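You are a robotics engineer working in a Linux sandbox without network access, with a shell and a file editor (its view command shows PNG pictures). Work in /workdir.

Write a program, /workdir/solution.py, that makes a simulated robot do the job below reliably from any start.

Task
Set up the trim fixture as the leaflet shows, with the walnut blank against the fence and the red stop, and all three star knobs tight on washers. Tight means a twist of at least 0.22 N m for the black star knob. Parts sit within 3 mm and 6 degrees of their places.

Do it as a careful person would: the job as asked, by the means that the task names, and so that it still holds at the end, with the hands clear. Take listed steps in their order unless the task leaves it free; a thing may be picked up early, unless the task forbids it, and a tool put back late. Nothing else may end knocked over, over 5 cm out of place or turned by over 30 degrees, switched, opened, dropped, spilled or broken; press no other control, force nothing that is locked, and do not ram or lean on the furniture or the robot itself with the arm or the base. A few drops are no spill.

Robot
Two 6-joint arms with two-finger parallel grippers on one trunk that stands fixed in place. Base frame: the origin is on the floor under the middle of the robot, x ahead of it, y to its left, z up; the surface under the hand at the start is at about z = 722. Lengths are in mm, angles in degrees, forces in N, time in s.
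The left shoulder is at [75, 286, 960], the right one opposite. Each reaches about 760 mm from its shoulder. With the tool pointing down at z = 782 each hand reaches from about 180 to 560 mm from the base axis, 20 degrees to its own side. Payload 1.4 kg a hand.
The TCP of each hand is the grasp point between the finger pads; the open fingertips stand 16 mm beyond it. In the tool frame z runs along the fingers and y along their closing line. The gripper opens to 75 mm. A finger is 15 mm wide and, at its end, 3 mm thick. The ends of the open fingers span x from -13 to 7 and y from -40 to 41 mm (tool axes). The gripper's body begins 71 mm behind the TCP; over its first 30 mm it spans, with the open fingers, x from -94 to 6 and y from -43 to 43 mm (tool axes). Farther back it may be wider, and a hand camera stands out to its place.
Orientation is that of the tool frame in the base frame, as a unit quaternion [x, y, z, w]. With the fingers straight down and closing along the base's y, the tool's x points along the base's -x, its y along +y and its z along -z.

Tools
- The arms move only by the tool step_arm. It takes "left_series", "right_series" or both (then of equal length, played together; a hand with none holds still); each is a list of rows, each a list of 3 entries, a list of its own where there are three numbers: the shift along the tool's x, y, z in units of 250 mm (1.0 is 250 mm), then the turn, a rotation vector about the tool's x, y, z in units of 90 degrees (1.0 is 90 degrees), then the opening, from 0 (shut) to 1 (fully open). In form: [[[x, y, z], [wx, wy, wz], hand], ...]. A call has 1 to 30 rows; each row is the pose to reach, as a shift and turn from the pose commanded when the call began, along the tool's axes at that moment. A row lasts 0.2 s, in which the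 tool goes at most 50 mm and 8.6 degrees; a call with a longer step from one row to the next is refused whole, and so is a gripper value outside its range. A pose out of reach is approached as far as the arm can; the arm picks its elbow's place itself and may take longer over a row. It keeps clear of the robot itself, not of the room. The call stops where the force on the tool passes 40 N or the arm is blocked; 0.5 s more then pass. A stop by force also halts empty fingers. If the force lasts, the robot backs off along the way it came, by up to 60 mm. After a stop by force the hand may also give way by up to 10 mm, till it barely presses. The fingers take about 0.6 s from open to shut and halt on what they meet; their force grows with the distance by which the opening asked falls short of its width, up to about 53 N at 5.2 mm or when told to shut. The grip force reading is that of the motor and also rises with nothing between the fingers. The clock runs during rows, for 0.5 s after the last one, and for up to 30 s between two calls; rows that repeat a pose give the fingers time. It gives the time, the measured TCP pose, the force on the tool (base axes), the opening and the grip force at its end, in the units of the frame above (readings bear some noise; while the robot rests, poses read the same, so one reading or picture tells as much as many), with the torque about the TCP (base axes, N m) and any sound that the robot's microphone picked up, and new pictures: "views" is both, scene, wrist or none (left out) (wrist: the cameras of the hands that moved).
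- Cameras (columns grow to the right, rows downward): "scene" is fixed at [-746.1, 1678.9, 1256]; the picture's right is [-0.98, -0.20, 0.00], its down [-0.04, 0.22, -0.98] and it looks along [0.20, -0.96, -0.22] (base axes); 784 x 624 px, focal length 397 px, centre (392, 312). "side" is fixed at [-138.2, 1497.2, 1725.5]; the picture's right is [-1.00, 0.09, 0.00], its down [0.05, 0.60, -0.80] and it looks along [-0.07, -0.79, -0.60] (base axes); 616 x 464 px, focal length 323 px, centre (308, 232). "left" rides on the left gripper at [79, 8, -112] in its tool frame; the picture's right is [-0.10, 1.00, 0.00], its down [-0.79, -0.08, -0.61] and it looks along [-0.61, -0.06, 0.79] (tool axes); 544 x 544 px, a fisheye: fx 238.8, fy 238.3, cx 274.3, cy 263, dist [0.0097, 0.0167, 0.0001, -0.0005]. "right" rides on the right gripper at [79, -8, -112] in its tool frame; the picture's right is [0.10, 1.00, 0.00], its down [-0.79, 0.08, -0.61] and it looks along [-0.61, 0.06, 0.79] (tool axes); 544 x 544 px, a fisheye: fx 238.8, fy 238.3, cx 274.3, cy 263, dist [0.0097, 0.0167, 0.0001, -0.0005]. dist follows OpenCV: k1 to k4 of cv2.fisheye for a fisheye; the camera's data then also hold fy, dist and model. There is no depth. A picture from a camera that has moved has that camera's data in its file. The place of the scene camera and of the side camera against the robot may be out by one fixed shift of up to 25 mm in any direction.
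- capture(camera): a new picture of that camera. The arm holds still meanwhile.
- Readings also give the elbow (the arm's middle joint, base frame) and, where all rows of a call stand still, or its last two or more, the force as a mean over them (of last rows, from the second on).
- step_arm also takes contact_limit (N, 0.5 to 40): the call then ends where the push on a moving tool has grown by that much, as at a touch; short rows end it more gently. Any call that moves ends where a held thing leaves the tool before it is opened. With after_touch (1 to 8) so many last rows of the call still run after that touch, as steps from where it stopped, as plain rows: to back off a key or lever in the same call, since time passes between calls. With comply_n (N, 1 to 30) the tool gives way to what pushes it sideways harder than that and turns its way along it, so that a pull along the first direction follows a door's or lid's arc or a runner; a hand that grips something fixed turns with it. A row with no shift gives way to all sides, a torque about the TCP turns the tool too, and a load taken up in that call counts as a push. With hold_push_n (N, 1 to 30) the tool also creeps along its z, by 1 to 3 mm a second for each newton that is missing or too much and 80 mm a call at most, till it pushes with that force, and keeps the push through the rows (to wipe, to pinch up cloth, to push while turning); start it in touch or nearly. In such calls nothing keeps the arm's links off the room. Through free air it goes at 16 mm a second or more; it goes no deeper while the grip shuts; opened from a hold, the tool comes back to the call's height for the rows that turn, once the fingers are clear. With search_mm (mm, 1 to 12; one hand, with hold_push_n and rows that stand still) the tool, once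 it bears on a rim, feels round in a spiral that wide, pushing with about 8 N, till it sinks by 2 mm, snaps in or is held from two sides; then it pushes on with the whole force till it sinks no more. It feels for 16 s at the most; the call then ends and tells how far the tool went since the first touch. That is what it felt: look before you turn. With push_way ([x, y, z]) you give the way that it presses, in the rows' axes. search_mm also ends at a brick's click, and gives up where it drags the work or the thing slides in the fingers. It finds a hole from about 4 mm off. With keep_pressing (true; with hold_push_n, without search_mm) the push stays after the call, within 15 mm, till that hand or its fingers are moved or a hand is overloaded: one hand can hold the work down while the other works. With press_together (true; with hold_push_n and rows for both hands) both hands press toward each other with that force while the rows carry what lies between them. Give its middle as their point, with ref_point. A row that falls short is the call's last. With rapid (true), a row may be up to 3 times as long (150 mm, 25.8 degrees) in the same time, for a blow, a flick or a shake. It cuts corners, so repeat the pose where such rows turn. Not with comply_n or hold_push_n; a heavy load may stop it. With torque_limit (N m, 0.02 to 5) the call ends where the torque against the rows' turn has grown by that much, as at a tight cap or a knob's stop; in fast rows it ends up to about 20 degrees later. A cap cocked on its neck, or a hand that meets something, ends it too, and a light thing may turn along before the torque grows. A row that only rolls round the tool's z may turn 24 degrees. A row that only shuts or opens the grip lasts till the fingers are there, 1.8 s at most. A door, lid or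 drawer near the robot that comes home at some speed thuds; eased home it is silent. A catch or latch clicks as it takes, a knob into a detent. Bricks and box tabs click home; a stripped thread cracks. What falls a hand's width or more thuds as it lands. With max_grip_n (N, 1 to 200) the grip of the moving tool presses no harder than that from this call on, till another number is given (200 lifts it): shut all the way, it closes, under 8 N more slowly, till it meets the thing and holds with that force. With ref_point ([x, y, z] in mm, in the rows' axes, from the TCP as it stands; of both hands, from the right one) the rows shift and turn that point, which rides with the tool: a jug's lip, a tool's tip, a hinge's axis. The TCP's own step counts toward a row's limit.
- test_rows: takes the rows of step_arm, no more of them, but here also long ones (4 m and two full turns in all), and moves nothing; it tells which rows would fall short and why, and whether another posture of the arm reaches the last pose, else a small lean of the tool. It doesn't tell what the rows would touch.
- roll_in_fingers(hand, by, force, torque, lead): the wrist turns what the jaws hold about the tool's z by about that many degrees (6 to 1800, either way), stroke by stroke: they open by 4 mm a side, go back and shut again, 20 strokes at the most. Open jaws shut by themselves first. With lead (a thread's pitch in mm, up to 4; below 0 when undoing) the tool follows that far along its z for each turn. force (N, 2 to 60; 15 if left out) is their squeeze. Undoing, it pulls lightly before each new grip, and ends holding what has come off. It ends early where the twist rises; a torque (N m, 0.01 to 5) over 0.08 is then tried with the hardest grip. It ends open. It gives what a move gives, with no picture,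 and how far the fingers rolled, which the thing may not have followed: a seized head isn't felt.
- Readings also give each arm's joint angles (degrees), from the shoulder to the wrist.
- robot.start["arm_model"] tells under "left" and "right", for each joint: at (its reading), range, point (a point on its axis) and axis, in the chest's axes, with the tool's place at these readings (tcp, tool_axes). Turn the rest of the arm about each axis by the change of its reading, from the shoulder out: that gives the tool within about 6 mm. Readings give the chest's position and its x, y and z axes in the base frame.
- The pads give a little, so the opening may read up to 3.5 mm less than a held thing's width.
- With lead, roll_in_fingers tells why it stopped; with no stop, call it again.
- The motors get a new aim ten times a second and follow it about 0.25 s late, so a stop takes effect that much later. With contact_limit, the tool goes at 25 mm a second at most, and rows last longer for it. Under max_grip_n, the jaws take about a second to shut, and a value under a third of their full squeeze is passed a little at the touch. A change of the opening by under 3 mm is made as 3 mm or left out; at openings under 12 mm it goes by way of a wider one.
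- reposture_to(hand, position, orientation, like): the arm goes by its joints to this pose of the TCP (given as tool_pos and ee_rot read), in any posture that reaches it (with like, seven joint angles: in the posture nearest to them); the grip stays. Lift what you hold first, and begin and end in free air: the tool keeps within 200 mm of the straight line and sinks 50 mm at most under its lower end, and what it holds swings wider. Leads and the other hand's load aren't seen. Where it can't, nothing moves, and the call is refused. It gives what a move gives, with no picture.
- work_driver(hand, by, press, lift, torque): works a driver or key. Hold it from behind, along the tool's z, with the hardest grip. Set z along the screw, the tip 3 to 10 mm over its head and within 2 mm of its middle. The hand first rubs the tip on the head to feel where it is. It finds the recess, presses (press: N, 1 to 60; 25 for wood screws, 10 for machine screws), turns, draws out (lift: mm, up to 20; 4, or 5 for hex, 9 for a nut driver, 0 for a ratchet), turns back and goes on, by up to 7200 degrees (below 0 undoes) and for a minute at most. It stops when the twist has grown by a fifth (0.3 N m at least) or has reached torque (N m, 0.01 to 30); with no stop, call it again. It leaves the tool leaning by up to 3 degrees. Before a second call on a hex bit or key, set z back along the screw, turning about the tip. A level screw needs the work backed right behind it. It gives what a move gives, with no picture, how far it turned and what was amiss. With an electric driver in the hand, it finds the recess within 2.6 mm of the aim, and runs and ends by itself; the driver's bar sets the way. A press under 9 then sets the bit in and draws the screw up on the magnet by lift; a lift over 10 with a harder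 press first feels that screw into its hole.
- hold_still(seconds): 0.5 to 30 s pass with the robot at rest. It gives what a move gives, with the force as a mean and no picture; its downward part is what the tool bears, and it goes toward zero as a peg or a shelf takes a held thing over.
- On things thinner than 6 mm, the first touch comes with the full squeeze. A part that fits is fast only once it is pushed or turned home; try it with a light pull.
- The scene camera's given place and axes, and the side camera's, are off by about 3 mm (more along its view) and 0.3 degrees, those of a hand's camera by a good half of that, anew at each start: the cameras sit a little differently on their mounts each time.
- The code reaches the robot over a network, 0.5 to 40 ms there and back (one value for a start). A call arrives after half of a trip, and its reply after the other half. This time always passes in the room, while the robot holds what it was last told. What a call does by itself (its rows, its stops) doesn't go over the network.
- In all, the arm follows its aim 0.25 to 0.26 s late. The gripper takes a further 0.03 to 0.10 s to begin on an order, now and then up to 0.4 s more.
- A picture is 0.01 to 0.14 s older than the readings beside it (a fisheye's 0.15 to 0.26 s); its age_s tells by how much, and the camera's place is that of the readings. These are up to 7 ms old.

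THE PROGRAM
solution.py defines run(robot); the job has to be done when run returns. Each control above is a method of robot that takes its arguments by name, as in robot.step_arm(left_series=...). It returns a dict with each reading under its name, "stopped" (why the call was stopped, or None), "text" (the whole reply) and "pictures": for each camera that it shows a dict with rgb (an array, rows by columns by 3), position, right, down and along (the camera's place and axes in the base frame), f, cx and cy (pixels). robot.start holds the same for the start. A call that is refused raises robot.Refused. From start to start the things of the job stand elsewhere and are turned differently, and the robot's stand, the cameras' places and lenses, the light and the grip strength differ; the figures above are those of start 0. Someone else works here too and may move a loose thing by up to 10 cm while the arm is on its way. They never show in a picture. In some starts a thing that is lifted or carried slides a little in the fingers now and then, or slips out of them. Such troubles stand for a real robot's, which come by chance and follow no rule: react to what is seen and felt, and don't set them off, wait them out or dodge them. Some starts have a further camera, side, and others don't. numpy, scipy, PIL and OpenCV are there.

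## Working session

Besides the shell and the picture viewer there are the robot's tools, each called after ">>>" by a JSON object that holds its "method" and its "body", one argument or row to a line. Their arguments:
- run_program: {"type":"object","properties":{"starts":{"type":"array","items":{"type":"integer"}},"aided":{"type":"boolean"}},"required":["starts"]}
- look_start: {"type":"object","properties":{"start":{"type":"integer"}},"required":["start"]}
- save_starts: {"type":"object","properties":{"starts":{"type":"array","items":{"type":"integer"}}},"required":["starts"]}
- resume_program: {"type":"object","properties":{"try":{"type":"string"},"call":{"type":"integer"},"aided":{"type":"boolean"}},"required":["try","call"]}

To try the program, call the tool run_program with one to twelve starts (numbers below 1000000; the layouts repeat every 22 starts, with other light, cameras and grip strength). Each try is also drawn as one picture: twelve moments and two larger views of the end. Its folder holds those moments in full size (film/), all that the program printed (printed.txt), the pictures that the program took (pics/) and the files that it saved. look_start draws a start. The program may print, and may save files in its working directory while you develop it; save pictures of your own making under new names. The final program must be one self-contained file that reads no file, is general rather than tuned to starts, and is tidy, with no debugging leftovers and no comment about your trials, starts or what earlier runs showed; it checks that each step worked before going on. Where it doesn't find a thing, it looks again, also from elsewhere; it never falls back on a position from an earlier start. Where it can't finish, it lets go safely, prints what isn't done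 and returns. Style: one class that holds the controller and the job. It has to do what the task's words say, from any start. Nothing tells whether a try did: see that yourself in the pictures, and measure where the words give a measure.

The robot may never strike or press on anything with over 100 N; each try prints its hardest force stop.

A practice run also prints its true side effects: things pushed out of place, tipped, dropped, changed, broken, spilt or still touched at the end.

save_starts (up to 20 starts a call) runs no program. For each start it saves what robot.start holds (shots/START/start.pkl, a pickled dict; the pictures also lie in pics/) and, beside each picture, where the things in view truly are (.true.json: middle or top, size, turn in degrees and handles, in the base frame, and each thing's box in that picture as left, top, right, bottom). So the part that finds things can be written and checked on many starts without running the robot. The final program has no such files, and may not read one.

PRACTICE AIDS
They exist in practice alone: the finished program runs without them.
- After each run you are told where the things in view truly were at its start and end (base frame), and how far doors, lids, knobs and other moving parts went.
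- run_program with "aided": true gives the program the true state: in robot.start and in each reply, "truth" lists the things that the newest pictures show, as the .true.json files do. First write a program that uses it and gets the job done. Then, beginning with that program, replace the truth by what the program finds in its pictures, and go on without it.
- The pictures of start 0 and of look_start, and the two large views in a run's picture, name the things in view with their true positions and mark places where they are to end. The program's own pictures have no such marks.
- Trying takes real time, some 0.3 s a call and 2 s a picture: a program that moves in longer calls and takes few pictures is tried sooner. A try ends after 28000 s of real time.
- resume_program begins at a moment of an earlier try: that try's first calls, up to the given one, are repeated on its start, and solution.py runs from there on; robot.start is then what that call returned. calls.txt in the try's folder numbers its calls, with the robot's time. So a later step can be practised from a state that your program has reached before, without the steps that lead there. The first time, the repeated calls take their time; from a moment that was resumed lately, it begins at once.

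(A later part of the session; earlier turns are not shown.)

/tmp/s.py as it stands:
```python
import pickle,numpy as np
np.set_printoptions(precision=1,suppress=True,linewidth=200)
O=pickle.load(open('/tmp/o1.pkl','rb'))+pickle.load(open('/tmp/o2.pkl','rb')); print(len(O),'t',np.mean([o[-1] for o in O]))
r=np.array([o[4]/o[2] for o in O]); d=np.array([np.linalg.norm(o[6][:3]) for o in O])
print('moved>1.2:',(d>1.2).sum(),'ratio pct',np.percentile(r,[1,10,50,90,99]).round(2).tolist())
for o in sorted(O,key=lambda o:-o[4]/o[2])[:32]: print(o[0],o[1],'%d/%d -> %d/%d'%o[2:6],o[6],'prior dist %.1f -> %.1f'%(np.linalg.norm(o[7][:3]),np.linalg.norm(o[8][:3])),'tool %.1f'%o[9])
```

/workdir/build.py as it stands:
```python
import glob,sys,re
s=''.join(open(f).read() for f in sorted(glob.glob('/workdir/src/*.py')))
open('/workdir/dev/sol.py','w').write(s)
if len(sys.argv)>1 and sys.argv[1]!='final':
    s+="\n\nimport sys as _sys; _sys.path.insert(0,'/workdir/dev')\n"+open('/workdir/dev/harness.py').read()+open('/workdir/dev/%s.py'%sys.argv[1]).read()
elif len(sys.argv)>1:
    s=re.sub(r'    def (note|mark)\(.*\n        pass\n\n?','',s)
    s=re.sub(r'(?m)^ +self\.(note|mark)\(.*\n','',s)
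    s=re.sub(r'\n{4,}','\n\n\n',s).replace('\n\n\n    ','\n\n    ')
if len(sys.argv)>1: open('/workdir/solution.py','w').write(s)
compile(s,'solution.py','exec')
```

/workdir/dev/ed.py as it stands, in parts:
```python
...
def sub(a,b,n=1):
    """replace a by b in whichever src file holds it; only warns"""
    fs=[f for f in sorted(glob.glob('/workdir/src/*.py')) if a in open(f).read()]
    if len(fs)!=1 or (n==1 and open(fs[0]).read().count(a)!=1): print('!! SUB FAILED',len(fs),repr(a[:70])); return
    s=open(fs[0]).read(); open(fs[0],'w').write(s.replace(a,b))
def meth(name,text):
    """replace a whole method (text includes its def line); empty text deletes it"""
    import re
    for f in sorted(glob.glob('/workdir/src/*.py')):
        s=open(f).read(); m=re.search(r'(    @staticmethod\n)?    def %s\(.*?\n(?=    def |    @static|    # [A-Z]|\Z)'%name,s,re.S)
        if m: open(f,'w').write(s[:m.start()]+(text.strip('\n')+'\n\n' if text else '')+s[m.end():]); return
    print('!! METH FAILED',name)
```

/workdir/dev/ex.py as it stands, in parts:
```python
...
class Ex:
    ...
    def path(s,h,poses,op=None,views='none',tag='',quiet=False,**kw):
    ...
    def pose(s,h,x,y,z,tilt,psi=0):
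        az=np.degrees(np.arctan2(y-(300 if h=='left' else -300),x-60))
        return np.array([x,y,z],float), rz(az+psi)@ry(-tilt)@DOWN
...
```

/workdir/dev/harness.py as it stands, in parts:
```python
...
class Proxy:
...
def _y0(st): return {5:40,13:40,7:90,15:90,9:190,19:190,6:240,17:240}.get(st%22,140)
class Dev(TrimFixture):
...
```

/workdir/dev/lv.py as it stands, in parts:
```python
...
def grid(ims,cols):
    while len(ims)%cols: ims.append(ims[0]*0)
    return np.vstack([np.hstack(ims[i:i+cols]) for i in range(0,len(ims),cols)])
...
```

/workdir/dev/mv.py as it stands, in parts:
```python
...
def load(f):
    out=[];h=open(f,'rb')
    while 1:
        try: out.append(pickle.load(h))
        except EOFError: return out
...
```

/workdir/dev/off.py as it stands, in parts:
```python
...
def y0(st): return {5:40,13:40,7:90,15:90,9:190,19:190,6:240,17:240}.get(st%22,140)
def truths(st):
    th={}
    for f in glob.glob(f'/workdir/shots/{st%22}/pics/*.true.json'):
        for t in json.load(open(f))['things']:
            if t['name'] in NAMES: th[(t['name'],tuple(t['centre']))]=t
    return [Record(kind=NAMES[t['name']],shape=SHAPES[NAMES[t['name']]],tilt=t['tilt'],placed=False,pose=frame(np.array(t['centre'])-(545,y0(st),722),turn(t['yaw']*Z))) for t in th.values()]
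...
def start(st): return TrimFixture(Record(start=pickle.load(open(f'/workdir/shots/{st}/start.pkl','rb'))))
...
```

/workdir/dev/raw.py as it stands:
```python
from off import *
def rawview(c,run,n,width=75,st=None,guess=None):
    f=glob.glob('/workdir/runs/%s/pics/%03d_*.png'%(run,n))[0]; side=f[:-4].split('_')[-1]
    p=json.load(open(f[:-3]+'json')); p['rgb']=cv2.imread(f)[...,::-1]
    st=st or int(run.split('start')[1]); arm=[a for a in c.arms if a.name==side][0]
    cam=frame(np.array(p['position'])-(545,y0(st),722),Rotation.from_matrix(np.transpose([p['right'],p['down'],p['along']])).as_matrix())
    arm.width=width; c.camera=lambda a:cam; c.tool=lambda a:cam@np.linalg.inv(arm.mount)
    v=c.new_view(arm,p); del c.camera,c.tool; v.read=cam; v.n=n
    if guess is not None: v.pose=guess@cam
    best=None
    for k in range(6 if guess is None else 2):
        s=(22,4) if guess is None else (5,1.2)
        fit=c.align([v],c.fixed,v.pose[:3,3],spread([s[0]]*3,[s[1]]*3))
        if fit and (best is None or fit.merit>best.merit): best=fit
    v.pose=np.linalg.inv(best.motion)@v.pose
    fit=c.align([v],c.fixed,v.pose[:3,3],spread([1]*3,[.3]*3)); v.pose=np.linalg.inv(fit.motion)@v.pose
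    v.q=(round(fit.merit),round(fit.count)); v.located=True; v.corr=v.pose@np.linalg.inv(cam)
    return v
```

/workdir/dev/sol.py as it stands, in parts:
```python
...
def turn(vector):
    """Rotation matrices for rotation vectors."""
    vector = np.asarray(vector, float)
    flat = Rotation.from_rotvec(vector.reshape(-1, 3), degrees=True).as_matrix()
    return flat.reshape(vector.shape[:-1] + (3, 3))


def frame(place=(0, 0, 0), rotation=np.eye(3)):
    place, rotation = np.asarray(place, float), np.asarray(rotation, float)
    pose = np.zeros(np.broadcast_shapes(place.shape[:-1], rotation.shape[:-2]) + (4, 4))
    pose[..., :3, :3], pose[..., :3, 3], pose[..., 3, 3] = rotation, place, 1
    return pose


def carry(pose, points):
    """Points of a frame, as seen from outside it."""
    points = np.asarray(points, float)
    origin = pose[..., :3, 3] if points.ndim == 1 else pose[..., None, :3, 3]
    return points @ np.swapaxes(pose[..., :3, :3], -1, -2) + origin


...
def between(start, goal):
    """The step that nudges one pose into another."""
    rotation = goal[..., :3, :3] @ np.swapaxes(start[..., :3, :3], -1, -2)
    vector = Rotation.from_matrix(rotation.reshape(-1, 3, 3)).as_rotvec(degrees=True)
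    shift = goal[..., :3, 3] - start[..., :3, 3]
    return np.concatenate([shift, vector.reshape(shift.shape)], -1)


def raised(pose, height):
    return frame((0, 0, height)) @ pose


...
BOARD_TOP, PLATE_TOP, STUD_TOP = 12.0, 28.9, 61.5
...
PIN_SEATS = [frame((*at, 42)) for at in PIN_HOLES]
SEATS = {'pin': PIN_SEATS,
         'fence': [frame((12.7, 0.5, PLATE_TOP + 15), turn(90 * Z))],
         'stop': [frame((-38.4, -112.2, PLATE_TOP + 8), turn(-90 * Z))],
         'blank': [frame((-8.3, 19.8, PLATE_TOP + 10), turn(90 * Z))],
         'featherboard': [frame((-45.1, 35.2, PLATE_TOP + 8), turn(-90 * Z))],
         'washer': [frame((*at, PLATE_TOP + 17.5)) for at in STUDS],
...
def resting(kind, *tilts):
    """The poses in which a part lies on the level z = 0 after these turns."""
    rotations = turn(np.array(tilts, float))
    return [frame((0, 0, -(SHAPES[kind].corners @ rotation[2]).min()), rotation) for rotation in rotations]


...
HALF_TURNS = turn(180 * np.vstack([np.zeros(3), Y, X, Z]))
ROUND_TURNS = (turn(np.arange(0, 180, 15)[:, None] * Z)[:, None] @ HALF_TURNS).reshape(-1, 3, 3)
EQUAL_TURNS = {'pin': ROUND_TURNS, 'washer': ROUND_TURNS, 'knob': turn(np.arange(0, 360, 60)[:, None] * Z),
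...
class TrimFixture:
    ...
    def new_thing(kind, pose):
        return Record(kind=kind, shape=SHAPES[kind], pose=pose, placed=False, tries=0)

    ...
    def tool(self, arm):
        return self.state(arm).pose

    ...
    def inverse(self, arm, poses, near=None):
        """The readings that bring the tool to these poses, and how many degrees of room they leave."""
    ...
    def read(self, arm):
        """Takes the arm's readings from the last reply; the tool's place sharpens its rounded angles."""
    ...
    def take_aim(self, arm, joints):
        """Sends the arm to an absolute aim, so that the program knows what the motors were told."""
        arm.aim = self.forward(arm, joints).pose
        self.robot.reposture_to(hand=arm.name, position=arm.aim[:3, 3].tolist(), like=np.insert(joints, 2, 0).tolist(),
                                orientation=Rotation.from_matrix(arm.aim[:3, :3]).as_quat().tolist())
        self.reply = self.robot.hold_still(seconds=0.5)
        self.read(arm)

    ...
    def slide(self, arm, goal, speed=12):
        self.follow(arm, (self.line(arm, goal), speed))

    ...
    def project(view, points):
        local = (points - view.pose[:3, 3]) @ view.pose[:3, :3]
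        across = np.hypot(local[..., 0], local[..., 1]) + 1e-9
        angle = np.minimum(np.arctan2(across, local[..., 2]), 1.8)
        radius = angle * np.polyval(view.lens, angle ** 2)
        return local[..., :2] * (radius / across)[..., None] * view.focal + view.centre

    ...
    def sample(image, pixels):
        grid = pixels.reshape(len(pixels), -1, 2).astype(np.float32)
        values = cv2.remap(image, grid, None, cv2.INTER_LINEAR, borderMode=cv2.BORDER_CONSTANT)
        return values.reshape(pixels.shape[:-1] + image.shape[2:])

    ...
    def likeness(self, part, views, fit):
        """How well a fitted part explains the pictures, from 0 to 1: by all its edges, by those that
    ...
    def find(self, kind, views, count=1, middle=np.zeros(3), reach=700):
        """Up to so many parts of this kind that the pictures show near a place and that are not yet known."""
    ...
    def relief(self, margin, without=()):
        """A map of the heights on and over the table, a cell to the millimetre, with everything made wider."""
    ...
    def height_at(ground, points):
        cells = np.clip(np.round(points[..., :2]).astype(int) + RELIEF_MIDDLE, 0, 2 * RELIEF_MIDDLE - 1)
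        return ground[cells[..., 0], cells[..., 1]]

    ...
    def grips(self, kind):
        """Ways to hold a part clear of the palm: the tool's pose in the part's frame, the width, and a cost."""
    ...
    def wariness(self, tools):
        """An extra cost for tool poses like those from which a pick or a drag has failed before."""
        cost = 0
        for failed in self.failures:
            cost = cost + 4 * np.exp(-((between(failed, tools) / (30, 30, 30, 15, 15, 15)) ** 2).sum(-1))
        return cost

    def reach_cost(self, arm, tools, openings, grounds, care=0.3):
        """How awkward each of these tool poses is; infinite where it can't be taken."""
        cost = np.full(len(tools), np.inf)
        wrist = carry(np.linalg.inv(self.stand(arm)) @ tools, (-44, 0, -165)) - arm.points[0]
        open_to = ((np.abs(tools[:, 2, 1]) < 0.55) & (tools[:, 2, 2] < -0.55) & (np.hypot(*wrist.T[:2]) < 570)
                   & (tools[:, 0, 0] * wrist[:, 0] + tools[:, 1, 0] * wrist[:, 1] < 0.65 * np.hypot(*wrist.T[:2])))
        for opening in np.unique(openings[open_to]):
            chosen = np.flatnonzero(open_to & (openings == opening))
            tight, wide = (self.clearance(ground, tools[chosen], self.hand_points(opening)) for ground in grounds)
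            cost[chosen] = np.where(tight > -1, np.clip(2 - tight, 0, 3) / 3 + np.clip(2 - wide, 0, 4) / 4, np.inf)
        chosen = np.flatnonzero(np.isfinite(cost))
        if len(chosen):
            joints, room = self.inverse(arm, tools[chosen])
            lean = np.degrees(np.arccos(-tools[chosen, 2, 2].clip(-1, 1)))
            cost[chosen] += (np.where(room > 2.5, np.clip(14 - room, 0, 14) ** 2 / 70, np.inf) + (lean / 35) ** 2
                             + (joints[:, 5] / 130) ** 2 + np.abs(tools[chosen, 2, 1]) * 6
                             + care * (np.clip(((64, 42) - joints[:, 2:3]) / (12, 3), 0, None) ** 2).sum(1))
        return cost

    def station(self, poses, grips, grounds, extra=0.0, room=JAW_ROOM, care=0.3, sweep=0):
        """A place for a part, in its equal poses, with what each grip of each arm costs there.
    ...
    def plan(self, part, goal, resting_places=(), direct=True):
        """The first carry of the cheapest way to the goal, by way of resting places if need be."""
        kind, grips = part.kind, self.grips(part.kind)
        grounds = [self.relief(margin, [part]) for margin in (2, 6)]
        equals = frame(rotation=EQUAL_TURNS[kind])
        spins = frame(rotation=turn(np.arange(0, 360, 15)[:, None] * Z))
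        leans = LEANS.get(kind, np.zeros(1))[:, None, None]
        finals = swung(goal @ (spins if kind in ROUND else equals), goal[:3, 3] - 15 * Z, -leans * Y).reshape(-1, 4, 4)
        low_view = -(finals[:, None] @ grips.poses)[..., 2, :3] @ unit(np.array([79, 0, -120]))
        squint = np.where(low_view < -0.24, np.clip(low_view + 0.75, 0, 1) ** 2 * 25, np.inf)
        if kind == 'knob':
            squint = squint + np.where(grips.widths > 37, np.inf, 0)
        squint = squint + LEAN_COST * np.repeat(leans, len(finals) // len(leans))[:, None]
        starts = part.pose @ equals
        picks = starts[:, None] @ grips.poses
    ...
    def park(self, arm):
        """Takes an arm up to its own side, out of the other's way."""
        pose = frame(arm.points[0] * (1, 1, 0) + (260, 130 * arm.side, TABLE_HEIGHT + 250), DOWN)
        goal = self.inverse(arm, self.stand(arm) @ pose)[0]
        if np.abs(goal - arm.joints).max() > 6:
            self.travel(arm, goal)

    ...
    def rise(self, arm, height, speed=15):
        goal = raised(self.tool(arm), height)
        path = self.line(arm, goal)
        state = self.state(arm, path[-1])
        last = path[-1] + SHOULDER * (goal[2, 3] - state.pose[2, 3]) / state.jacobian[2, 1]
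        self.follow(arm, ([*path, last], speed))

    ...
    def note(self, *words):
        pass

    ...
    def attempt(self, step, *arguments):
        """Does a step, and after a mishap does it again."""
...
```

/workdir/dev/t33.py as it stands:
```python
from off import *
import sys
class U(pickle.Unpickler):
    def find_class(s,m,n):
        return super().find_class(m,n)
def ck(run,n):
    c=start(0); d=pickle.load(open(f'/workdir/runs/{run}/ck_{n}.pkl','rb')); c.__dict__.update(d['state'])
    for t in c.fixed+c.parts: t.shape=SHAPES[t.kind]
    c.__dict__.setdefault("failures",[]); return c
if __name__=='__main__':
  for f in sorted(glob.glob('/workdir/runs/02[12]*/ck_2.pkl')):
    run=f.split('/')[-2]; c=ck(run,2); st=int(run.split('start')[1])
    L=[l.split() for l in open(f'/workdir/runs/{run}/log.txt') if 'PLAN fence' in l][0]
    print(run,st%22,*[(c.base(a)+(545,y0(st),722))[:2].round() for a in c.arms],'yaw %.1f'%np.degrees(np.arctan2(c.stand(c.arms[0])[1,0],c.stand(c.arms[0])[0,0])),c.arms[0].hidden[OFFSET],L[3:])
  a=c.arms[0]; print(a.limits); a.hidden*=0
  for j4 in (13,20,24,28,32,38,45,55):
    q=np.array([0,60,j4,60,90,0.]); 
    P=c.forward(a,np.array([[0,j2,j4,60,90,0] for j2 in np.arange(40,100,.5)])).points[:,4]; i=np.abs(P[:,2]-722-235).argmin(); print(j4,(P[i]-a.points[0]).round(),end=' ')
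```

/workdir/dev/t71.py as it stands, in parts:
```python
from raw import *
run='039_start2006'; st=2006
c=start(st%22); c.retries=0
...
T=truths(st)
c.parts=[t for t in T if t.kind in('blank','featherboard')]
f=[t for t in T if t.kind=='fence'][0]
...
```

View /tmp/a.png

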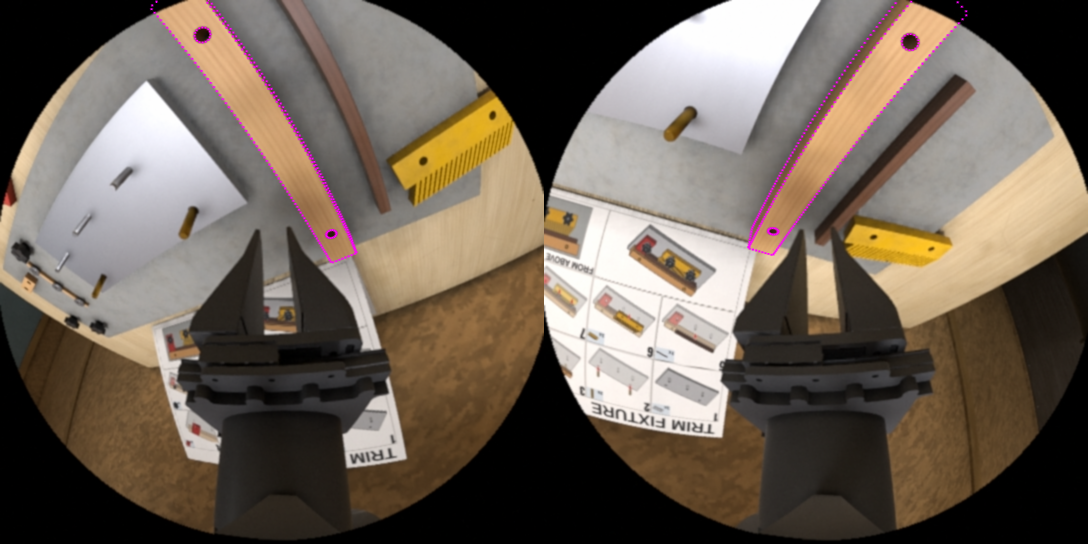

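```bash
cd /workdir && export OMP_NUM_THREADS=1 OPENBLAS_NUM_THREADS=1 && cat dev/ed.py && grep -n "def \|note(" src/45_find.py src/50_plan.py src/70_job.py | head -80 && cat > dev/t72.py <<'E'
from off import *
c=start(0)
def ratio(pose,v):
    top=pose if abs(pose[2,2])>.7 else pose@frame(rotation=turn(90*X))
    xs=np.r_[-124:-75:2,76:125:2]
    spots=carry(top,np.stack(np.meshgrid(xs,(0,-10,10),15*np.sign(top[2,2]),indexing='ij'),-1)[:,:,0].reshape(-1,3))
    px=c.project(v,spots); red=c.sample(v.image,px)[:,0].reshape(-1,3); ok=(c.sample(v.free.astype(np.float32),px)>.99).reshape(-1,3).all(1)
    r=red[:,0]/(red[:,1:].min(1)+1)
    return (r[ok].min() if ok.any() else 9), ok[12]|ok[37]
R=[]
for f in sorted(glob.glob('/workdir/runs/03[25]*/views.pkl')+glob.glob('/workdir/runs/025*/views.pkl')):
    st=int(f.split('/')[-2].split('start')[1]); T=[t for t in truths(st) if t.kind=='fence']
    h=open(f,'rb'); L=[]
    for i in range(60):
        try: d=pickle.load(h)
        except EOFError: break
        P=[p for p in d['parts'] if p[0]=='fence']
        if P and (P[0][3] or P[0][2]): break
        if not P and i>12 and T:
            v=Record(pose=d['pose'],lens=d['lens'],focal=d['focal'],centre=d['centre'],image=cv2.GaussianBlur(cv2.imdecode(d['png'],1).astype(np.float32),(0,0),.6),free=np.unpackbits(d['free']).reshape(544,544)>0)
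            L.append('%.2f%s'%((lambda a:(a[0],'' if a[1] else '?'))(ratio(T[0].pose,v))))
    print(st,L,end='; ')
E
cd dev && python3 t72.py
```

```text
import glob
def sub(a,b,n=1):
    """replace a by b in whichever src file holds it; only warns"""
    fs=[f for f in sorted(glob.glob('/workdir/src/*.py')) if a in open(f).read()]
    if len(fs)!=1 or (n==1 and open(fs[0]).read().count(a)!=1): print('!! SUB FAILED',len(fs),repr(a[:70])); return
    s=open(fs[0]).read(); open(fs[0],'w').write(s.replace(a,b))
def meth(name,text):
    """replace a whole method (text includes its def line); empty text deletes it"""
    import re
    for f in sorted(glob.glob('/workdir/src/*.py')):
        s=open(f).read(); m=re.search(r'(    @staticmethod\n)?    def %s\(.*?\n(?=    def |    @static|    # [A-Z]|\Z)'%name,s,re.S)
        if m: open(f,'w').write(s[:m.start()]+(text.strip('\n')+'\n\n' if text else '')+s[m.end():]); return
    print('!! METH FAILED',name)
src/45_find.py:3:    def loose(self):
src/45_find.py:6:    def sightings(self, kind, views, middle, reach):
src/45_find.py:35:    def templates(kind, cell):
src/45_find.py:51:    def guesses(self, kind, sighting):
src/45_find.py:64:    def likeness(self, part, views, fit):
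src/45_find.py:75:    def contrast(self, part, views):
src/45_find.py:79:        def covered(shift, margin=0):
src/45_find.py:83:        def mean(zone, usual=0, weight=1):
src/45_find.py:92:    def propped(self, part, ground):
src/45_find.py:100:    def examine(self, kind, poses, views, shift=4):
src/45_find.py:123:    def find(self, kind, views, count=1, middle=np.zeros(3), reach=700):
src/45_find.py:137:    def close_views(self, place):
src/45_find.py:147:    def fetch(self, kind, goal):
src/45_find.py:160:            self.note('fetch', kind, at, [(round(part.likeness, 2), part.pose[:3, 3].round(1).tolist()) for part in found])
src/50_plan.py:3:    def relief(self, margin, without=()):
src/50_plan.py:17:    def height_at(ground, points):
src/50_plan.py:21:    def clearance(self, ground, poses, points):
src/50_plan.py:26:    def fill(corners, spacing):
src/50_plan.py:32:    def hand_points(self, opening):
src/50_plan.py:41:    def body(self, part):
src/50_plan.py:45:    def held_points(self, arm):
src/50_plan.py:50:    def grips(self, kind):
src/50_plan.py:63:    def wariness(self, tools):
src/50_plan.py:70:    def reach_cost(self, arm, tools, openings, grounds, care=0.3):
src/50_plan.py:89:    def station(self, poses, grips, grounds, extra=0.0, room=JAW_ROOM, care=0.3, sweep=0):
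src/50_plan.py:101:    def free_spots(self, part, ground):
src/50_plan.py:110:    def plan(self, part, goal, resting_places=(), direct=True):
src/50_plan.py:155:    def cheapest(stations, grips, direct):
src/50_plan.py:169:    def viewpoint(self, arm, point, distance, lean=20, swing=0):
src/70_job.py:3:    def survey(self):
src/70_job.py:21:        self.note('survey', [(part.kind[:2], round(part.likeness, 2)) for part in self.parts])
src/70_job.py:23:    def take(self, part, goal, resting_places=(), direct=True):
src/70_job.py:27:            self.note('PLAN', part.kind, *((move.arm.name, move.cost, move.strain, move.station) if move else ()))
src/70_job.py:33:            self.note('DRAG', way.arm.name, way.cost, way.path[0][:3, 3], way.path[-1][:3, 3], way.path[0][:3, 2])
src/70_job.py:46:    def make_handy(self, kind):
src/70_job.py:57:    def bring(self, part, goal, holes=()):
src/70_job.py:68:    def fit(self, kind, seat):
src/70_job.py:88:    def fit_blank(self, seat):
src/70_job.py:109:    def misfit(self, part, seat, views):
src/70_job.py:119:        self.note('SEAT', part.kind, likeness, error)
src/70_job.py:124:    def check_seat(self, part, seat, views):
src/70_job.py:139:    def tighten(self, knob, seat):
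src/70_job.py:143:    def recover(self):
src/70_job.py:155:    def attempt(self, step, *arguments):
src/70_job.py:164:                self.note('MISHAP', mishap)
src/70_job.py:167:    def work(self):
src/70_job.py:191:    def mark(self, name):
271 ['0.19', '0.16']; 278 ['0.20', '0.18']; 286 ['0.20', '0.20']; 287 ['0.22', '0.16']; 288 ['0.21', '0.19']; 289 ['0.22', '0.17']; 295 []; 297 ['0.20', '0.17']; 298 ['0.29', '0.20']; 300 ['0.21', '0.19', '0.99', '0.84', '0.83', '0.98']; 305 ['0.22', '0.17']; 306 []; 1034 ['0.23', '0.20']; 1035 ['0.16', '0.18']; 1040 ['0.22', '0.17']; 1041 ['0.18', '0.17']; 1045 ['0.21', '0.18']; 1047 ['0.19', '0.12']; 1048 ['0.22', '0.21', '1.51', '0.85']; 1049 ['0.20', '0.18']; 1050 ['0.15', '0.18']; 1052 ['0.18', '0.16', '1.29', '1.11']; 1053 ['0.20', '0.18']; 1055 ['0.20', '0.15']; 1058 ['0.20', '0.18']; 1063 ['0.18', '0.19']; 8814 ['0.21', '0.19']; 
```

```bash
cd /workdir && export OMP_NUM_THREADS=1 OPENBLAS_NUM_THREADS=1 && sed -n 100,167p src/45_find.py && sed -n 23,66p src/70_job.py && grep -n "def put_down" -A24 src/62_parts.py
```

```text
    def examine(self, kind, poses, views, shift=4):
        """The part of this kind that fits the pictures best, starting from each of these poses."""
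        place = poses[0][:3, 3]
        views = [view for view in views if self.sample(view.free.astype(np.float32), self.project(view, place[None]))]
        views = sorted(views, key=lambda view: np.sum((view.pose[:3, 3] - place) ** 2) / view.pose[2, 3])[:3]
        ground = self.relief(0, self.loose())
        best = Record(likeness=0)
        for pose in poses if views else ():
            starts = [(pose, 0)]
            if kind == 'pin':
                starts += [(pose, 1)] * int(pose[2, 2] > 0.9)
            elif np.ptp(self.height_at(ground, carry(pose, SHAPES[kind].corners))) > 5:
                starts += [(pose, 1), (self.propped(self.new_thing(kind, pose), ground), 1)]
            for start, leaning in starts:
                part = self.new_thing(kind, start)
                spin = min(10, 350 / part.shape.radius)
                fit = self.refine(part, views, self.pose_doubt(part, shift, 0.4 + 2 * leaning, 0.5 + 5 * leaning, spin))
                sunk = kind == 'washer' and self.clearance(ground, part.pose, extruded(circle(10), 0, 0)) < -3
                unusual = leaning + (kind == 'fence' and abs(pose[2, 2]) < 0.5) + 2 * sunk
                part.likeness = self.likeness(part, views, fit) * (0.7 if kind == 'pin' else 0.88) ** unusual
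                best = max(best, part, key=lambda thing: thing.likeness)
        return best

    def find(self, kind, views, count=1, middle=np.zeros(3), reach=700):
        """Up to so many parts of this kind that the pictures show near a place and that are not yet known."""
        if not views:
            return []
        choices = [self.guesses(kind, pose) for pose in self.sightings(kind, views, middle, reach)[:count + 2]]
        choices += [[pose] for pose in HOLDERS.get(kind, ()) if np.abs(pose[:2, 3] - middle[:2]).max() < reach]
        found = []
        for part in sorted((self.examine(kind, poses, views) for poses in choices), key=lambda part: -part.likeness):
            if part.likeness > LEAST_LIKENESS[kind] and len(found) < count and not any(
                    other.kind == kind and np.linalg.norm((other.pose - part.pose)[:2, 3]) < 20
                    for other in self.parts + found):
                found.append(part)
        return found

    def close_views(self, place):
        """Pictures of a place from two sides, by the nearer hand; after a mishap from other sides."""
        distance, lean, swings = CLOSE_VIEWS[self.retries % len(CLOSE_VIEWS)]
        for arm in sorted(self.arms, key=lambda arm: np.linalg.norm(self.base(arm) - place)):
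            views = [self.look_at(arm, place, distance, lean, swing) for swing in swings]
            views = [view for view in views if view and view.located]
            if views:
                return views
        return []

    def fetch(self, kind, goal):
        """A loose part of this kind, freshly seen: where it was last, or else anywhere on the table."""
        places, tries = [holder[:3, 3] for holder in HOLDERS.get(kind, ())[:1]], 0
        known = [part for part in self.loose() if part.kind == kind]
        if known:
            last = min(known, key=lambda part: np.linalg.norm((part.pose - goal)[:3, 3]) + 400 * part.tries)
            places, tries = [last.pose[:3, 3] * (1, 1, 0) + 25 * Z] + places, last.tries
            self.parts = [part for part in self.parts if part is not last]
        places = places or [goal[:3, 3]]
        others = np.stack(np.meshgrid((-270, -80, 90), np.arange(-440, 441, 220), [BOARD_TOP]), -1).reshape(-1, 3)
        for at in places + sorted(others, key=lambda other: np.linalg.norm(other - places[0])):
            missing = COUNTS[kind] - sum(part.kind == kind for part in self.parts)
            found = self.find(kind, self.close_views(at), missing, at, 150 + SHAPES[kind].radius)
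            self.note('fetch', kind, at, [(round(part.likeness, 2), part.pose[:3, 3].round(1).tolist()) for part in found])
            if found:
                self.parts += found
                part = min(found, key=lambda part: np.linalg.norm(part.pose[:3, 3] - at))
                part.tries = tries
                return part
        raise Mishap(f'no loose {kind} is to be seen')

    def take(self, part, goal, resting_places=(), direct=True):
        """Picks a part up for its next carry, after drawing it within easy reach if need be."""
        for drags in range(5):
            move = self.plan(part, goal, resting_places, direct)
            self.note('PLAN', part.kind, *((move.arm.name, move.cost, move.strain, move.station) if move else ()))
            if move and move.strain < 5 + 2 * drags:
                break
            way = self.way_to_drag(part) if drags < 4 and part.kind != 'pin' else None
            if not way:
                break
            self.note('DRAG', way.arm.name, way.cost, way.path[0][:3, 3], way.path[-1][:3, 3], way.path[0][:3, 2])
            before = part.pose
            self.failures.append(way.path[0])
            self.press(part, way)
            part = self.fetch(part.kind, part.pose)
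            if np.linalg.norm((part.pose - before)[:2, 3]) > 10:
                self.failures.pop()
        if not move:
            part.tries += 1
            raise Mishap(f'neither hand can take the {part.kind}')
        self.pick(part, move)
        return move

    def make_handy(self, kind):
        """Brings a part to the front if the fence, once set, would keep the hands from it."""
        goal = raised(SEATS[kind][0], FITS[kind][1])
        part = self.fetch(kind, goal)
        self.fixed.append(self.new_thing('fence', SEATS['fence'][0]))
        move = self.plan(part, goal)
        self.fixed.pop()
        if not move or move.strain > 4:
            move = self.take(part, goal, direct=False)
            self.set_aside(move.arm, move.end)

    def bring(self, part, goal, holes=()):
        """Takes a part, by way of resting places if need be, until it is held in a grip that suits its goal."""
        for _ in range(6):
            move = self.take(part, goal, holes)
            if move.station == 1:
                return move
            move.arm.held.tries = 0
            self.set_aside(move.arm, move.end)
            part, holes = self.fetch(part.kind, move.end), ()
        raise Mishap(f'the {part.kind} does not come within reach of its seat')
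184:    def put_down(self, arm, pose):
185-        part = arm.held
186-        self.approach(arm, pose)
187-        self.settle(arm, self.tool_for(arm, raised(pose, 6)), 1.5, 3)
188-        self.lower(arm, part.pose[2, 3] - pose[2, 3], self.tool_for(arm, raised(pose, -3)))
189-        self.see_held(arm)
190-        self.note('put', between(pose, part.pose), arm.force)
191-        self.let_go(arm)
192-        part.pose = frame((*part.pose[:2, 3], pose[2, 3]), turn(between(pose, part.pose)[5] * Z) @ pose[:3, :3])
193-        self.rise(arm, 45)
194-
195-    def set_aside(self, arm, pose):
196-        """Leaves the held part in a resting place, which for a pin may be a hole."""
197-        holes = [hole for hole in HOLDERS['pin'] if np.linalg.norm((hole - pose)[:3, 3]) < 8]
198-        if arm.held.kind == 'pin' and holes:
199-            upright = turn(np.degrees(np.cross(pose[:3, 2], Z)) * np.sign(pose[2, 2])) @ pose[:3, :3]
200-            self.enter(arm, frame(holes[0][:3, 3], upright))
201-            self.let_go(arm)
202-            self.rise(arm, 45)
203-        else:
204-            self.put_down(arm, pose)
205-
206-    def reach_down(self, arm, tool, accuracy=1.2):
207-        self.settle(arm, raised(tool, self.tool(arm)[2, 3] - tool[2, 3]), 2, 6)
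208-        self.slide(arm, raised(tool, 1))
```

```bash
cd /workdir && export OMP_NUM_THREADS=1 OPENBLAS_NUM_THREADS=1 && cp -r src src_after039 && cat > /tmp/e.py <<'E'
from ed import *
sub("""                unusual = leaning + (kind == 'fence' and abs(pose[2, 2]) < 0.5) + 2 * sunk
                part.likeness = self.likeness(part, views, fit) * (0.7 if kind == 'pin' else 0.88) ** unusual
                best = max(best, part, key=lambda thing: thing.likeness)
        return best
""","""                unusual = leaning + 2 * sunk
                part.likeness = self.likeness(part, views, fit) * (0.7 if kind == 'pin' else 0.88) ** unusual
                best = max(best, part, key=lambda thing: thing.likeness)
        if kind == 'fence' and best.likeness:
            best.pose = self.rolled_to_holes(best.pose, views)
        return best

    def rolled_to_holes(self, pose, views):
        \"\"\"The fence's pose with its holes up, unless its top is in plain sight and has no dark spot.\"\"\"
        upright = pose if abs(pose[2, 2]) > 0.7 else pose @ QUARTER_ROLL
        along = np.r_[-124:-75:2, 76:125:2]
        spots = np.stack(np.meshgrid(along, (0, -10, 10), 15 * np.sign(upright[2, 2]), indexing='ij'), -1)[:, :, 0]
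        seen, dark = False, False
        for view in views:
            pixels = self.project(view, carry(upright, spots))
            free = self.sample(view.free.astype(np.float32), pixels).min(1) > 0.99
            red = self.sample(view.image, pixels)[..., 0]
            seen |= free[np.abs(along) == 100].any()
            dark |= (free & (red[:, 0] < 0.55 * red[:, 1:].min(1))).any()
        return upright @ QUARTER_ROLL if seen and not dark else upright
""")
sub("""ROUND_TURNS = (""","""QUARTER_ROLL = frame(rotation=turn(90 * X))
TEETERING = resting('fence', 30 * X)[0]
ROUND_TURNS = (""")
sub("""            places, tries = [last.pose[:3, 3] * (1, 1, 0) + 25 * Z] + places, last.tries
""","""            tries = last.tries
            places.insert(int(kind == 'pin' and tries > 1), last.pose[:3, 3] * (1, 1, 0) + 25 * Z)
""")
sub("""    def reach_cost(self, arm, tools, openings, grounds, care=0.3):""","""    def reach_cost(self, arm, tools, openings, grounds, care=0.3, slant=0.55):""")
sub("""(np.abs(tools[:, 2, 1]) < 0.55) & (tools[:, 2, 2] < -0.55) & (np.hypot(*wrist.T[:2]) < 570)""","""(np.abs(tools[:, 2, 1]) < slant) & (tools[:, 2, 2] < slant - 1.1) & (np.hypot(*wrist.T[:2]) < 570)""")
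sub("""        kind, grips = part.kind, self.grips(part.kind)
        grounds = [self.relief(margin, [part]) for margin in (2, 6)]
""","""        kind, grips = part.kind, self.grips(part.kind)
        grounds = [self.relief(margin, [part]) for margin in (2, 6)]
        if kind == 'fence' and abs(part.pose[2, 2]) < 0.5:
            return self.plan_roll(part, grips, grounds)
""")
sub("""    @staticmethod
    def cheapest(""","""    def plan_roll(self, fence, grips, grounds):
        \"\"\"The carry that leaves a fence, which lies on its side, on one edge and so far over that it falls upright.\"\"\"
        grips.poses = QUARTER_ROLL @ frame(7 * Z) @ grips.poses
        equals = frame(rotation=HALF_TURNS)
        start = self.station(fence.pose @ equals, grips, grounds, self.wariness((fence.pose @ equals)[:, None] @ grips.poses))
        xs, ys, yaws = (grid.reshape(-1, 1) for grid in np.meshgrid(
            np.arange(-240, 41, 20), np.arange(-400, 401, 20), np.arange(0, 360, 15)))
        spots = frame(xs * X + ys * Y, turn(yaws * Z))
        floor = np.stack(np.meshgrid(np.arange(-150, 151, 10), np.arange(-24, 49, 8), [0]), -1).reshape(-1, 3)
        heights = self.height_at(grounds[0], carry(spots, floor))
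        levels = heights.max(1)
        level = (levels <= BOARD_TOP) & (heights[:, np.abs(floor[:, 0]) < 70].min(1) == levels)
        ends = frame(levels[level, None] * Z) @ spots[level] @ TEETERING
        ends = ends[self.random.permutation(len(ends))[:400], None] @ equals
        ends, strains, moves = ends.reshape(-1, 4, 4), start.cost + grips.costs, []
        for arm, grip in zip(*np.unravel_index(strains.argsort(None)[:12], strains.shape)):
            costs = self.reach_cost(self.arms[arm], ends @ grips.poses[grip], np.full(len(ends), 36), grounds, 1, 0.9)
            moves.append(Record(arm=self.arms[arm], station=2, width=grips.widths[grip], grip=grips.poses[grip],
                                cost=strains[arm, grip] + costs.min(), strain=strains[arm, grip],
                                start=start.poses[start.choice[arm, grip]], end=ends[costs.argmin()]))
        best = min(moves, key=lambda move: move.cost)
        return best if np.isfinite(best.cost) else None

    @staticmethod
    def cheapest(""")
sub("""        part.pose = frame((*part.pose[:2, 3], pose[2, 3]), turn(between(pose, part.pose)[5] * Z) @ pose[:3, :3])
        self.rise(arm, 45)
""","""        part.pose = frame((*part.pose[:2, 3], pose[2, 3]), turn(between(pose, part.pose)[5] * Z) @ pose[:3, :3])
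        if abs(self.tool(arm)[2, 1]) > 0.7:
            self.slide(arm, self.tool(arm) @ frame(-40 * Z), 5)
        self.rise(arm, 45)
""")
E
PYTHONPATH=dev python3 /tmp/e.py && python3 build.py && cat > dev/t73.py <<'E'
from raw import *
from t33 import ck
import sys
def setup(st):
    c=start(st%22); c.retries=0
    for a in c.arms: a.stand=frame((-545,-y0(st),-722))
    T=truths(st)
    for t in T: t.tries=0
    return c,T
for run,pairs in (('039_start2006',[(173,175),(185,188),(224,226),(533,535)]),('039_start2022',[(164,166),(185,187),(199,201),(628,630)])):
    st=int(run.split('start')[1]); c,T=setup(st); ims=[]
    for pair in pairs:
        c.parts=[t for t in T if t.kind in('blank','featherboard','knob','washer')]+[c.new_thing('pin',s) for s in PIN_SEATS]
        V=[rawview(c,run,int(n),18) for n in pair]
        F=c.find('fence',V,1,np.array([-40,210,25.]),290)
        for p in F:
            print(pair,[v.q for v in V],'%.2f'%p.likeness,p.pose[:3,3],p.pose[:3,0]*100,p.pose[:3,2]*100)
            c.parts+=F; t=time.time(); m=c.plan(p,raised(SEATS['fence'][0],38))
            if m:
                a=m.arm; print('   ',a.name,'cost %.1f strain %.1f'%(m.cost,m.strain),m.station,'end',m.end[:3,3],m.end[:3,0]*100,'q0',c.inverse(a,m.start@m.grip)[0],'q1',c.inverse(a,m.end@m.grip)[0],'%.1fs'%(time.time()-t))
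            else: print('    None')
            pickle.dump(p.pose,open('/tmp/f_%d_%d.pkl'%(st,pair[0]),'wb'))
E
cd dev && time python3 t73.py
```

```text
(173, 175) [(230, 395), (144, 198)] 0.36 [  0.2 205.5  27. ] [100.    0.1   0.1] [   0.1    0.6 -100. ]
    left cost 7.4 strain 1.4 1 end [12.7  0.5 81.9] [  -0. -100.    0.] q0 [-5.8 46.1 93.9 20.  88.3 -5.6] q1 [ 12.6  62.3  48.3  64.9  70.5 -76.7] 0.7s
(185, 188) [(235, 414), (133, 222)] 0.53 [-24.7 230.   27.2] [99.7  7.6  0.2] [-7.6 99.7 -0.4]
    left cost 10.4 strain 1.0 2 end [-200.   400.    20.5] [-50.  -86.6   0. ] q0 [-8.5 60.2 63.7 51.  89.4 -4.1] q1 [-64.6  54.  105.4  18.6  29.9  -0.5] 0.7s
(224, 226) [(268, 474), (133, 243)] 0.46 [-89.9 230.2  27.2] [99.7  7.2  0.3] [-7.2 99.7  0.6]
    left cost 10.2 strain 1.0 2 end [-200.   380.    20.5] [-50.  -86.6   0. ] q0 [-9.4 50.6 83.2 46.  90.3 -5.3] q1 [-62.7  55.  103.6  26.1  30.1  -5.4] 0.7s
(533, 535) [(202, 411), (112, 272)] 0.39 [-96.8 231.1  27.2] [99.9  4.  -0.1] [-4.  99.9  0.1]
    left cost 9.9 strain 0.8 2 end [-200.   380.    20.5] [-50.  -86.6   0. ] q0 [-10.1  43.9  96.   40.2  90.   -7.9] q1 [-62.9  51.6 112.4  21.1  30.1  -5.9] 0.7s
(164, 166) [(202, 397), (103, 161)] 0.40 [ -0.6 205.2  27.3] [-100.     0.1   -0.2] [   0.2    0.1 -100. ]
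    left cost 7.1 strain 0.5 1 end [12.7  0.5 81.9] [  -0. -100.    0.] q0 [-5.7 48.6 89.  22.4 88.1 -5.4] q1 [ 14.2  63.3  46.3  65.3  70.6 -74.9] 0.7s
(185, 187) [(224, 388), (151, 242)] 0.52 [ 43.6 187.2  27. ] [-97.4  22.7   0.1] [-22.7 -97.4  -0.8]
    left cost 10.3 strain 0.5 2 end [-220.   400.    20.5] [50.  86.6  0. ] q0 [ -3.3  62.2  59.8  43.5  86.2 -16.1] q1 [-68.7  47.1 124.9  -7.   30.    8.7] 0.7s
(199, 201) [(277, 490), (185, 309)] 0.61 [ 32.7 186.5  27.3] [-97.3  23.   -0. ] [-23.  -97.3  -0.7]
    left cost 10.1 strain 0.5 2 end [-220.   400.    20.5] [50.  86.6  0. ] q0 [ -2.9  65.   54.   51.3  87.6 -16. ] q1 [-68.3  49.2 117.8   7.3  29.7   0.8] 0.7s
(628, 630) [(208, 409), (132, 315)] 0.28 [-136.6  226.7   27.3] [-95.9  28.4  -0.3] [-28.4 -95.9   0.1]
    left cost 10.9 strain 1.8 2 end [-200.   400.    20.5] [-50.  -86.6   0. ] q0 [-11.1  34.7 113.1  32.   89.8 -27.7] q1 [-64.5  52.4 110.5  24.9  30.3  -9. ] 0.7s
real	0m53.372s
user	0m51.778s
sys	0m1.603s
```

```bash
cd /workdir && export OMP_NUM_THREADS=1 OPENBLAS_NUM_THREADS=1 && cat > /tmp/e.py <<'E'
from ed import *
meth('plan_roll','''
    def plan_roll(self, fence, grips, grounds):
        """The carry that leaves a fence, which lies on its side, on one edge and so far over that it falls upright."""
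        grips.poses = QUARTER_ROLL @ frame(7 * Z) @ grips.poses
        equals = frame(rotation=HALF_TURNS)
        starts = fence.pose @ equals
        start = self.station(starts, grips, grounds, self.wariness(starts[:, None] @ grips.poses))
        xs, ys, yaws = (grid.reshape(-1, 1) for grid in np.meshgrid(
            np.arange(-240, 41, 20), np.arange(-400, 401, 20), np.arange(0, 360, 15)))
        spots = frame(xs * X + ys * Y, turn(yaws * Z))
        floor = np.stack(np.meshgrid(np.arange(-150, 151, 10), np.arange(-24, 49, 8), [0]), -1).reshape(-1, 3)
        heights = self.height_at(grounds[0], carry(spots, floor))
        levels = heights.max(1)
        level = (levels <= BOARD_TOP) & (heights[:, np.abs(floor[:, 0]) < 70].min(1) == levels)
        ends = frame(levels[level, None] * Z) @ spots[level] @ TEETERING
        ends = (self.random.permutation(ends)[:1000, None] @ equals).reshape(-1, 4, 4)
        detours = np.linalg.norm((ends - fence.pose)[:, :2, 3], axis=1) / 200
        strains, openings, moves = start.cost + grips.costs, np.full(len(ends), 36), []
        for arm, grip in zip(*np.unravel_index(strains.argsort(None)[:12], strains.shape)):
            costs = self.reach_cost(self.arms[arm], ends @ grips.poses[grip], openings, grounds, 1, 0.9) + detours
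            moves.append(Record(arm=self.arms[arm], station=2, width=grips.widths[grip], grip=grips.poses[grip],
                                cost=strains[arm, grip] + costs.min(), strain=strains[arm, grip],
                                start=start.poses[start.choice[arm, grip]], end=ends[costs.argmin()]))
        best = min(moves, key=lambda move: move.cost)
        return best if np.isfinite(best.cost) else None
''')
E
PYTHONPATH=dev python3 /tmp/e.py && cat > dev/e9.py <<'E'
def run(robot):
    c=Dev(robot)
    try:
        c.attempt(c.survey)
        for p in c.parts:
            if p.kind=='pin' and min(np.linalg.norm((p.pose-s)[:3,3]) for s in PIN_SEATS)<5: p.placed=True
        c.note([(p.kind,p.placed,p.pose[:3,3].round(),p.pose[2,2].round(1)) for p in c.parts])
        c.attempt(c.fit,'fence',SEATS['fence'][0])
        print('fence done')
    except Exception: c.note(traceback.format_exc()); print(traceback.format_exc()[-200:])
    c.note('END t=%.0f real=%.0f cpu=%.0f'%(c.reply['time'],time.time()-c.t0,time.process_time()))
E
python3 build.py e9; sed -n '158,184p' runs/039_start2006/calls.txt | tr '\n' ';'; echo; sed -n '150,180p' runs/039_start2022/calls.txt | tr '\n' ';'; python3 - <<'E'
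import json
for r,ns in (('2006',(173,175,177,185,188)),('2022',(169,173,185,187))):
    for n in ns: print(r,n,{k:v for k,v in json.load(open(f'/workdir/runs/039_start{r}/pics/{n}_left.json')).items() if k in('time','position','age_s')})
E
```

```text
158 327.4 s step_arm;159 337.7 s step_arm;160 338.4 s step_arm;161 340.8 s step_arm;162 347.4 s step_arm;163 351.7 s step_arm;164 352.6 s step_arm;165 354.9 s step_arm;166 357.1 s step_arm;167 357.8 s step_arm;168 360.7 s step_arm;169 361.4 s step_arm;170 372.3 s step_arm;171 373.0 s step_arm;172 375.4 s step_arm;173 382.0 s step_arm;174 383.7 s step_arm;175 384.6 s step_arm;176 386.9 s step_arm;177 389.3 s step_arm;178 390.0 s step_arm;179 392.9 s step_arm;180 393.6 s step_arm;181 404.6 s step_arm;182 405.3 s step_arm;183 406.7 s step_arm;184 409.0 s step_arm;
150 309.3 s step_arm;151 310.1 s reposture_to;152 311.1 s hold_still;153 311.8 s reposture_to;154 312.9 s hold_still;155 315.3 s step_arm;156 316.0 s step_arm;157 319.1 s step_arm;158 319.9 s step_arm;159 329.3 s step_arm;160 330.0 s step_arm;161 331.4 s step_arm;162 333.8 s step_arm;163 340.3 s step_arm;164 344.5 s step_arm;165 345.4 s step_arm;166 347.9 s step_arm;167 350.4 s step_arm;168 351.1 s step_arm;169 354.0 s step_arm;170 354.8 s step_arm;171 365.5 s step_arm;172 366.2 s step_arm;173 367.7 s step_arm;174 369.0 s step_arm;175 371.4 s step_arm;176 377.9 s step_arm;177 381.6 s step_arm;178 382.6 s step_arm;179 385.1 s step_arm;180 387.6 s step_arm;2006 173 {'position': [482.8, 367.8, 934.6], 'age_s': 0.218}
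2006 175 {'position': [465.8, 288.2, 916.5], 'age_s': 0.229}
2006 177 {'position': [447.1, 347.5, 902.3], 'age_s': 0.213}
2006 185 {'position': [445.2, 399.5, 933.5], 'age_s': 0.234}
2006 188 {'position': [458.9, 339.2, 931.9], 'age_s': 0.231}
2022 169 {'position': [415.5, 352.6, 883.6], 'age_s': 0.186}
2022 173 {'position': [413.3, 351.9, 828.4], 'age_s': 0.186}
2022 185 {'position': [498.3, 260.1, 921.5], 'age_s': 0.174}
2022 187 {'position': [484.6, 165.1, 916.7], 'age_s': 0.186}
```

>>> {"method": "save_starts", "body": {
  "starts": [2006,2022]
}}

```text
shots/2006: start.pkl, pics/000_scene.true.json, pics/000_right.true.json, pics/000_left.true.json, pics/000_side.true.json
shots/2022: start.pkl, pics/000_scene.true.json, pics/000_right.true.json, pics/000_left.true.json, pics/000_side.true.json
```

```bash
cd /workdir && cat > dev/e9.py <<'E'
def run(robot):
    st=int(os.path.basename(os.getcwd()).split('start')[1].split('_')[0]) if 'start' in os.getcwd() else (2006 if robot.start['time']>340 else 2022)
    now=robot.start
    class Fake: start=pickle.load(open('/workdir/shots/%d/start.pkl'%st,'rb')); Refused=robot.Refused
    c=Dev(Fake); c.robot=Proxy(robot); c.reply=now; c.st=st
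    try:
        for a in c.arms:
            c.read(a); a.opening=a.width; a.stand=frame((-545,-_y0(st),-722)); c.take_aim(a,a.joints)
        for a in c.arms: c.park(a)
        c.attempt(c.survey)
        for p in c.parts:
            if p.kind=='pin' and min(np.linalg.norm((p.pose-s)[:3,3]) for s in PIN_SEATS)<5: p.placed=True
        c.note([(p.kind,p.placed,p.pose[:3,3].round(),p.pose[2,2].round(1)) for p in c.parts])
        c.attempt(c.fit,'fence',SEATS['fence'][0])
        print('fence done')
    except Exception: c.note(traceback.format_exc()); print(traceback.format_exc()[-200:])
    c.note('END t=%.0f real=%.0f cpu=%.0f'%(c.reply['time'],time.time()-c.t0,time.process_time()))
E
python3 build.py e9
```

```text
(no output)
```

>>> {"method": "resume_program", "body": {
  "try": "039_start2006",
  "call": 169
}}

```text
start 2006: the program ran to its end; ended at 605 s after 116 calls; force stops 0; side effects: none; picture: runs/041_start2006/film.png
truly, at the start (base frame, mm): brass dowel pin middle [460.0, -183.0, 759.0], turned -90.0 degrees; brass dowel pin middle [460.0, -227.0, 759.0], turned -90.0 degrees; beech fence bar middle [545.0, 345.0, 749.0], turned 0.0 degrees; red stop block middle [665.0, 79.0, 742.0], turned -173.0 degrees; walnut edging blank middle [545.0, 405.0, 744.0], turned 0.0 degrees; yellow featherboard middle [620.0, 503.0, 742.0], turned -76.0 degrees; thick steel washer middle [460.0, -122.0, 743.0], turned -90.0 degrees; thick steel washer middle [515.0, -122.0, 743.0], turned -90.0 degrees; thick steel washer middle [570.0, -122.0, 743.0], turned -90.0 degrees; black star knob middle [424.0, -76.0, 746.0], turned 94.0 degrees; black star knob middle [595.0, -246.0, 746.0], turned -171.0 degrees; black star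 knob middle [645.0, -183.0, 746.0], turned -172.0 degrees; studded fixture plate middle [510.0, 140.0, 759.0], turned -90.0 degrees; fixture parts board middle [545.0, 140.0, 735.0], turned -90.0 degrees
truly, at the end (base frame, mm): brass dowel pin middle [558.0, 40.0, 764.0], turned -76.0 degrees; beech fence bar middle [558.0, 141.0, 766.0], turned 90.0 degrees; red stop block middle [335.0, 1.0, 730.0], turned 121.0 degrees; walnut edging blank middle [545.0, 408.0, 744.0], turned -1.0 degrees; yellow featherboard middle [620.0, 503.0, 742.0], turned -76.0 degrees; thick steel washer middle [460.0, -122.0, 743.0], turned -90.0 degrees; thick steel washer middle [515.0, -122.0, 743.0], turned -90.0 degrees; thick steel washer middle [570.0, -122.0, 743.0], turned -90.0 degrees; black star knob middle [424.0, -76.0, 746.0], turned 94.0 degrees; black star knob middle [595.0, -246.0, 746.0], turned -171.0 degrees; black star knob middle [645.0, -183.0, 746.0], turned -172.0 degrees; studded fixture plate middle [510.0, 140.0, 759.0], turned -90.0 degrees; fixture parts board middle [545.0, 140.0, 735.0], turned -90.0 degrees; trim fixture leaflet middle [820.0, 140.0, 855.0], turned -90.0 degrees
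fence done
```

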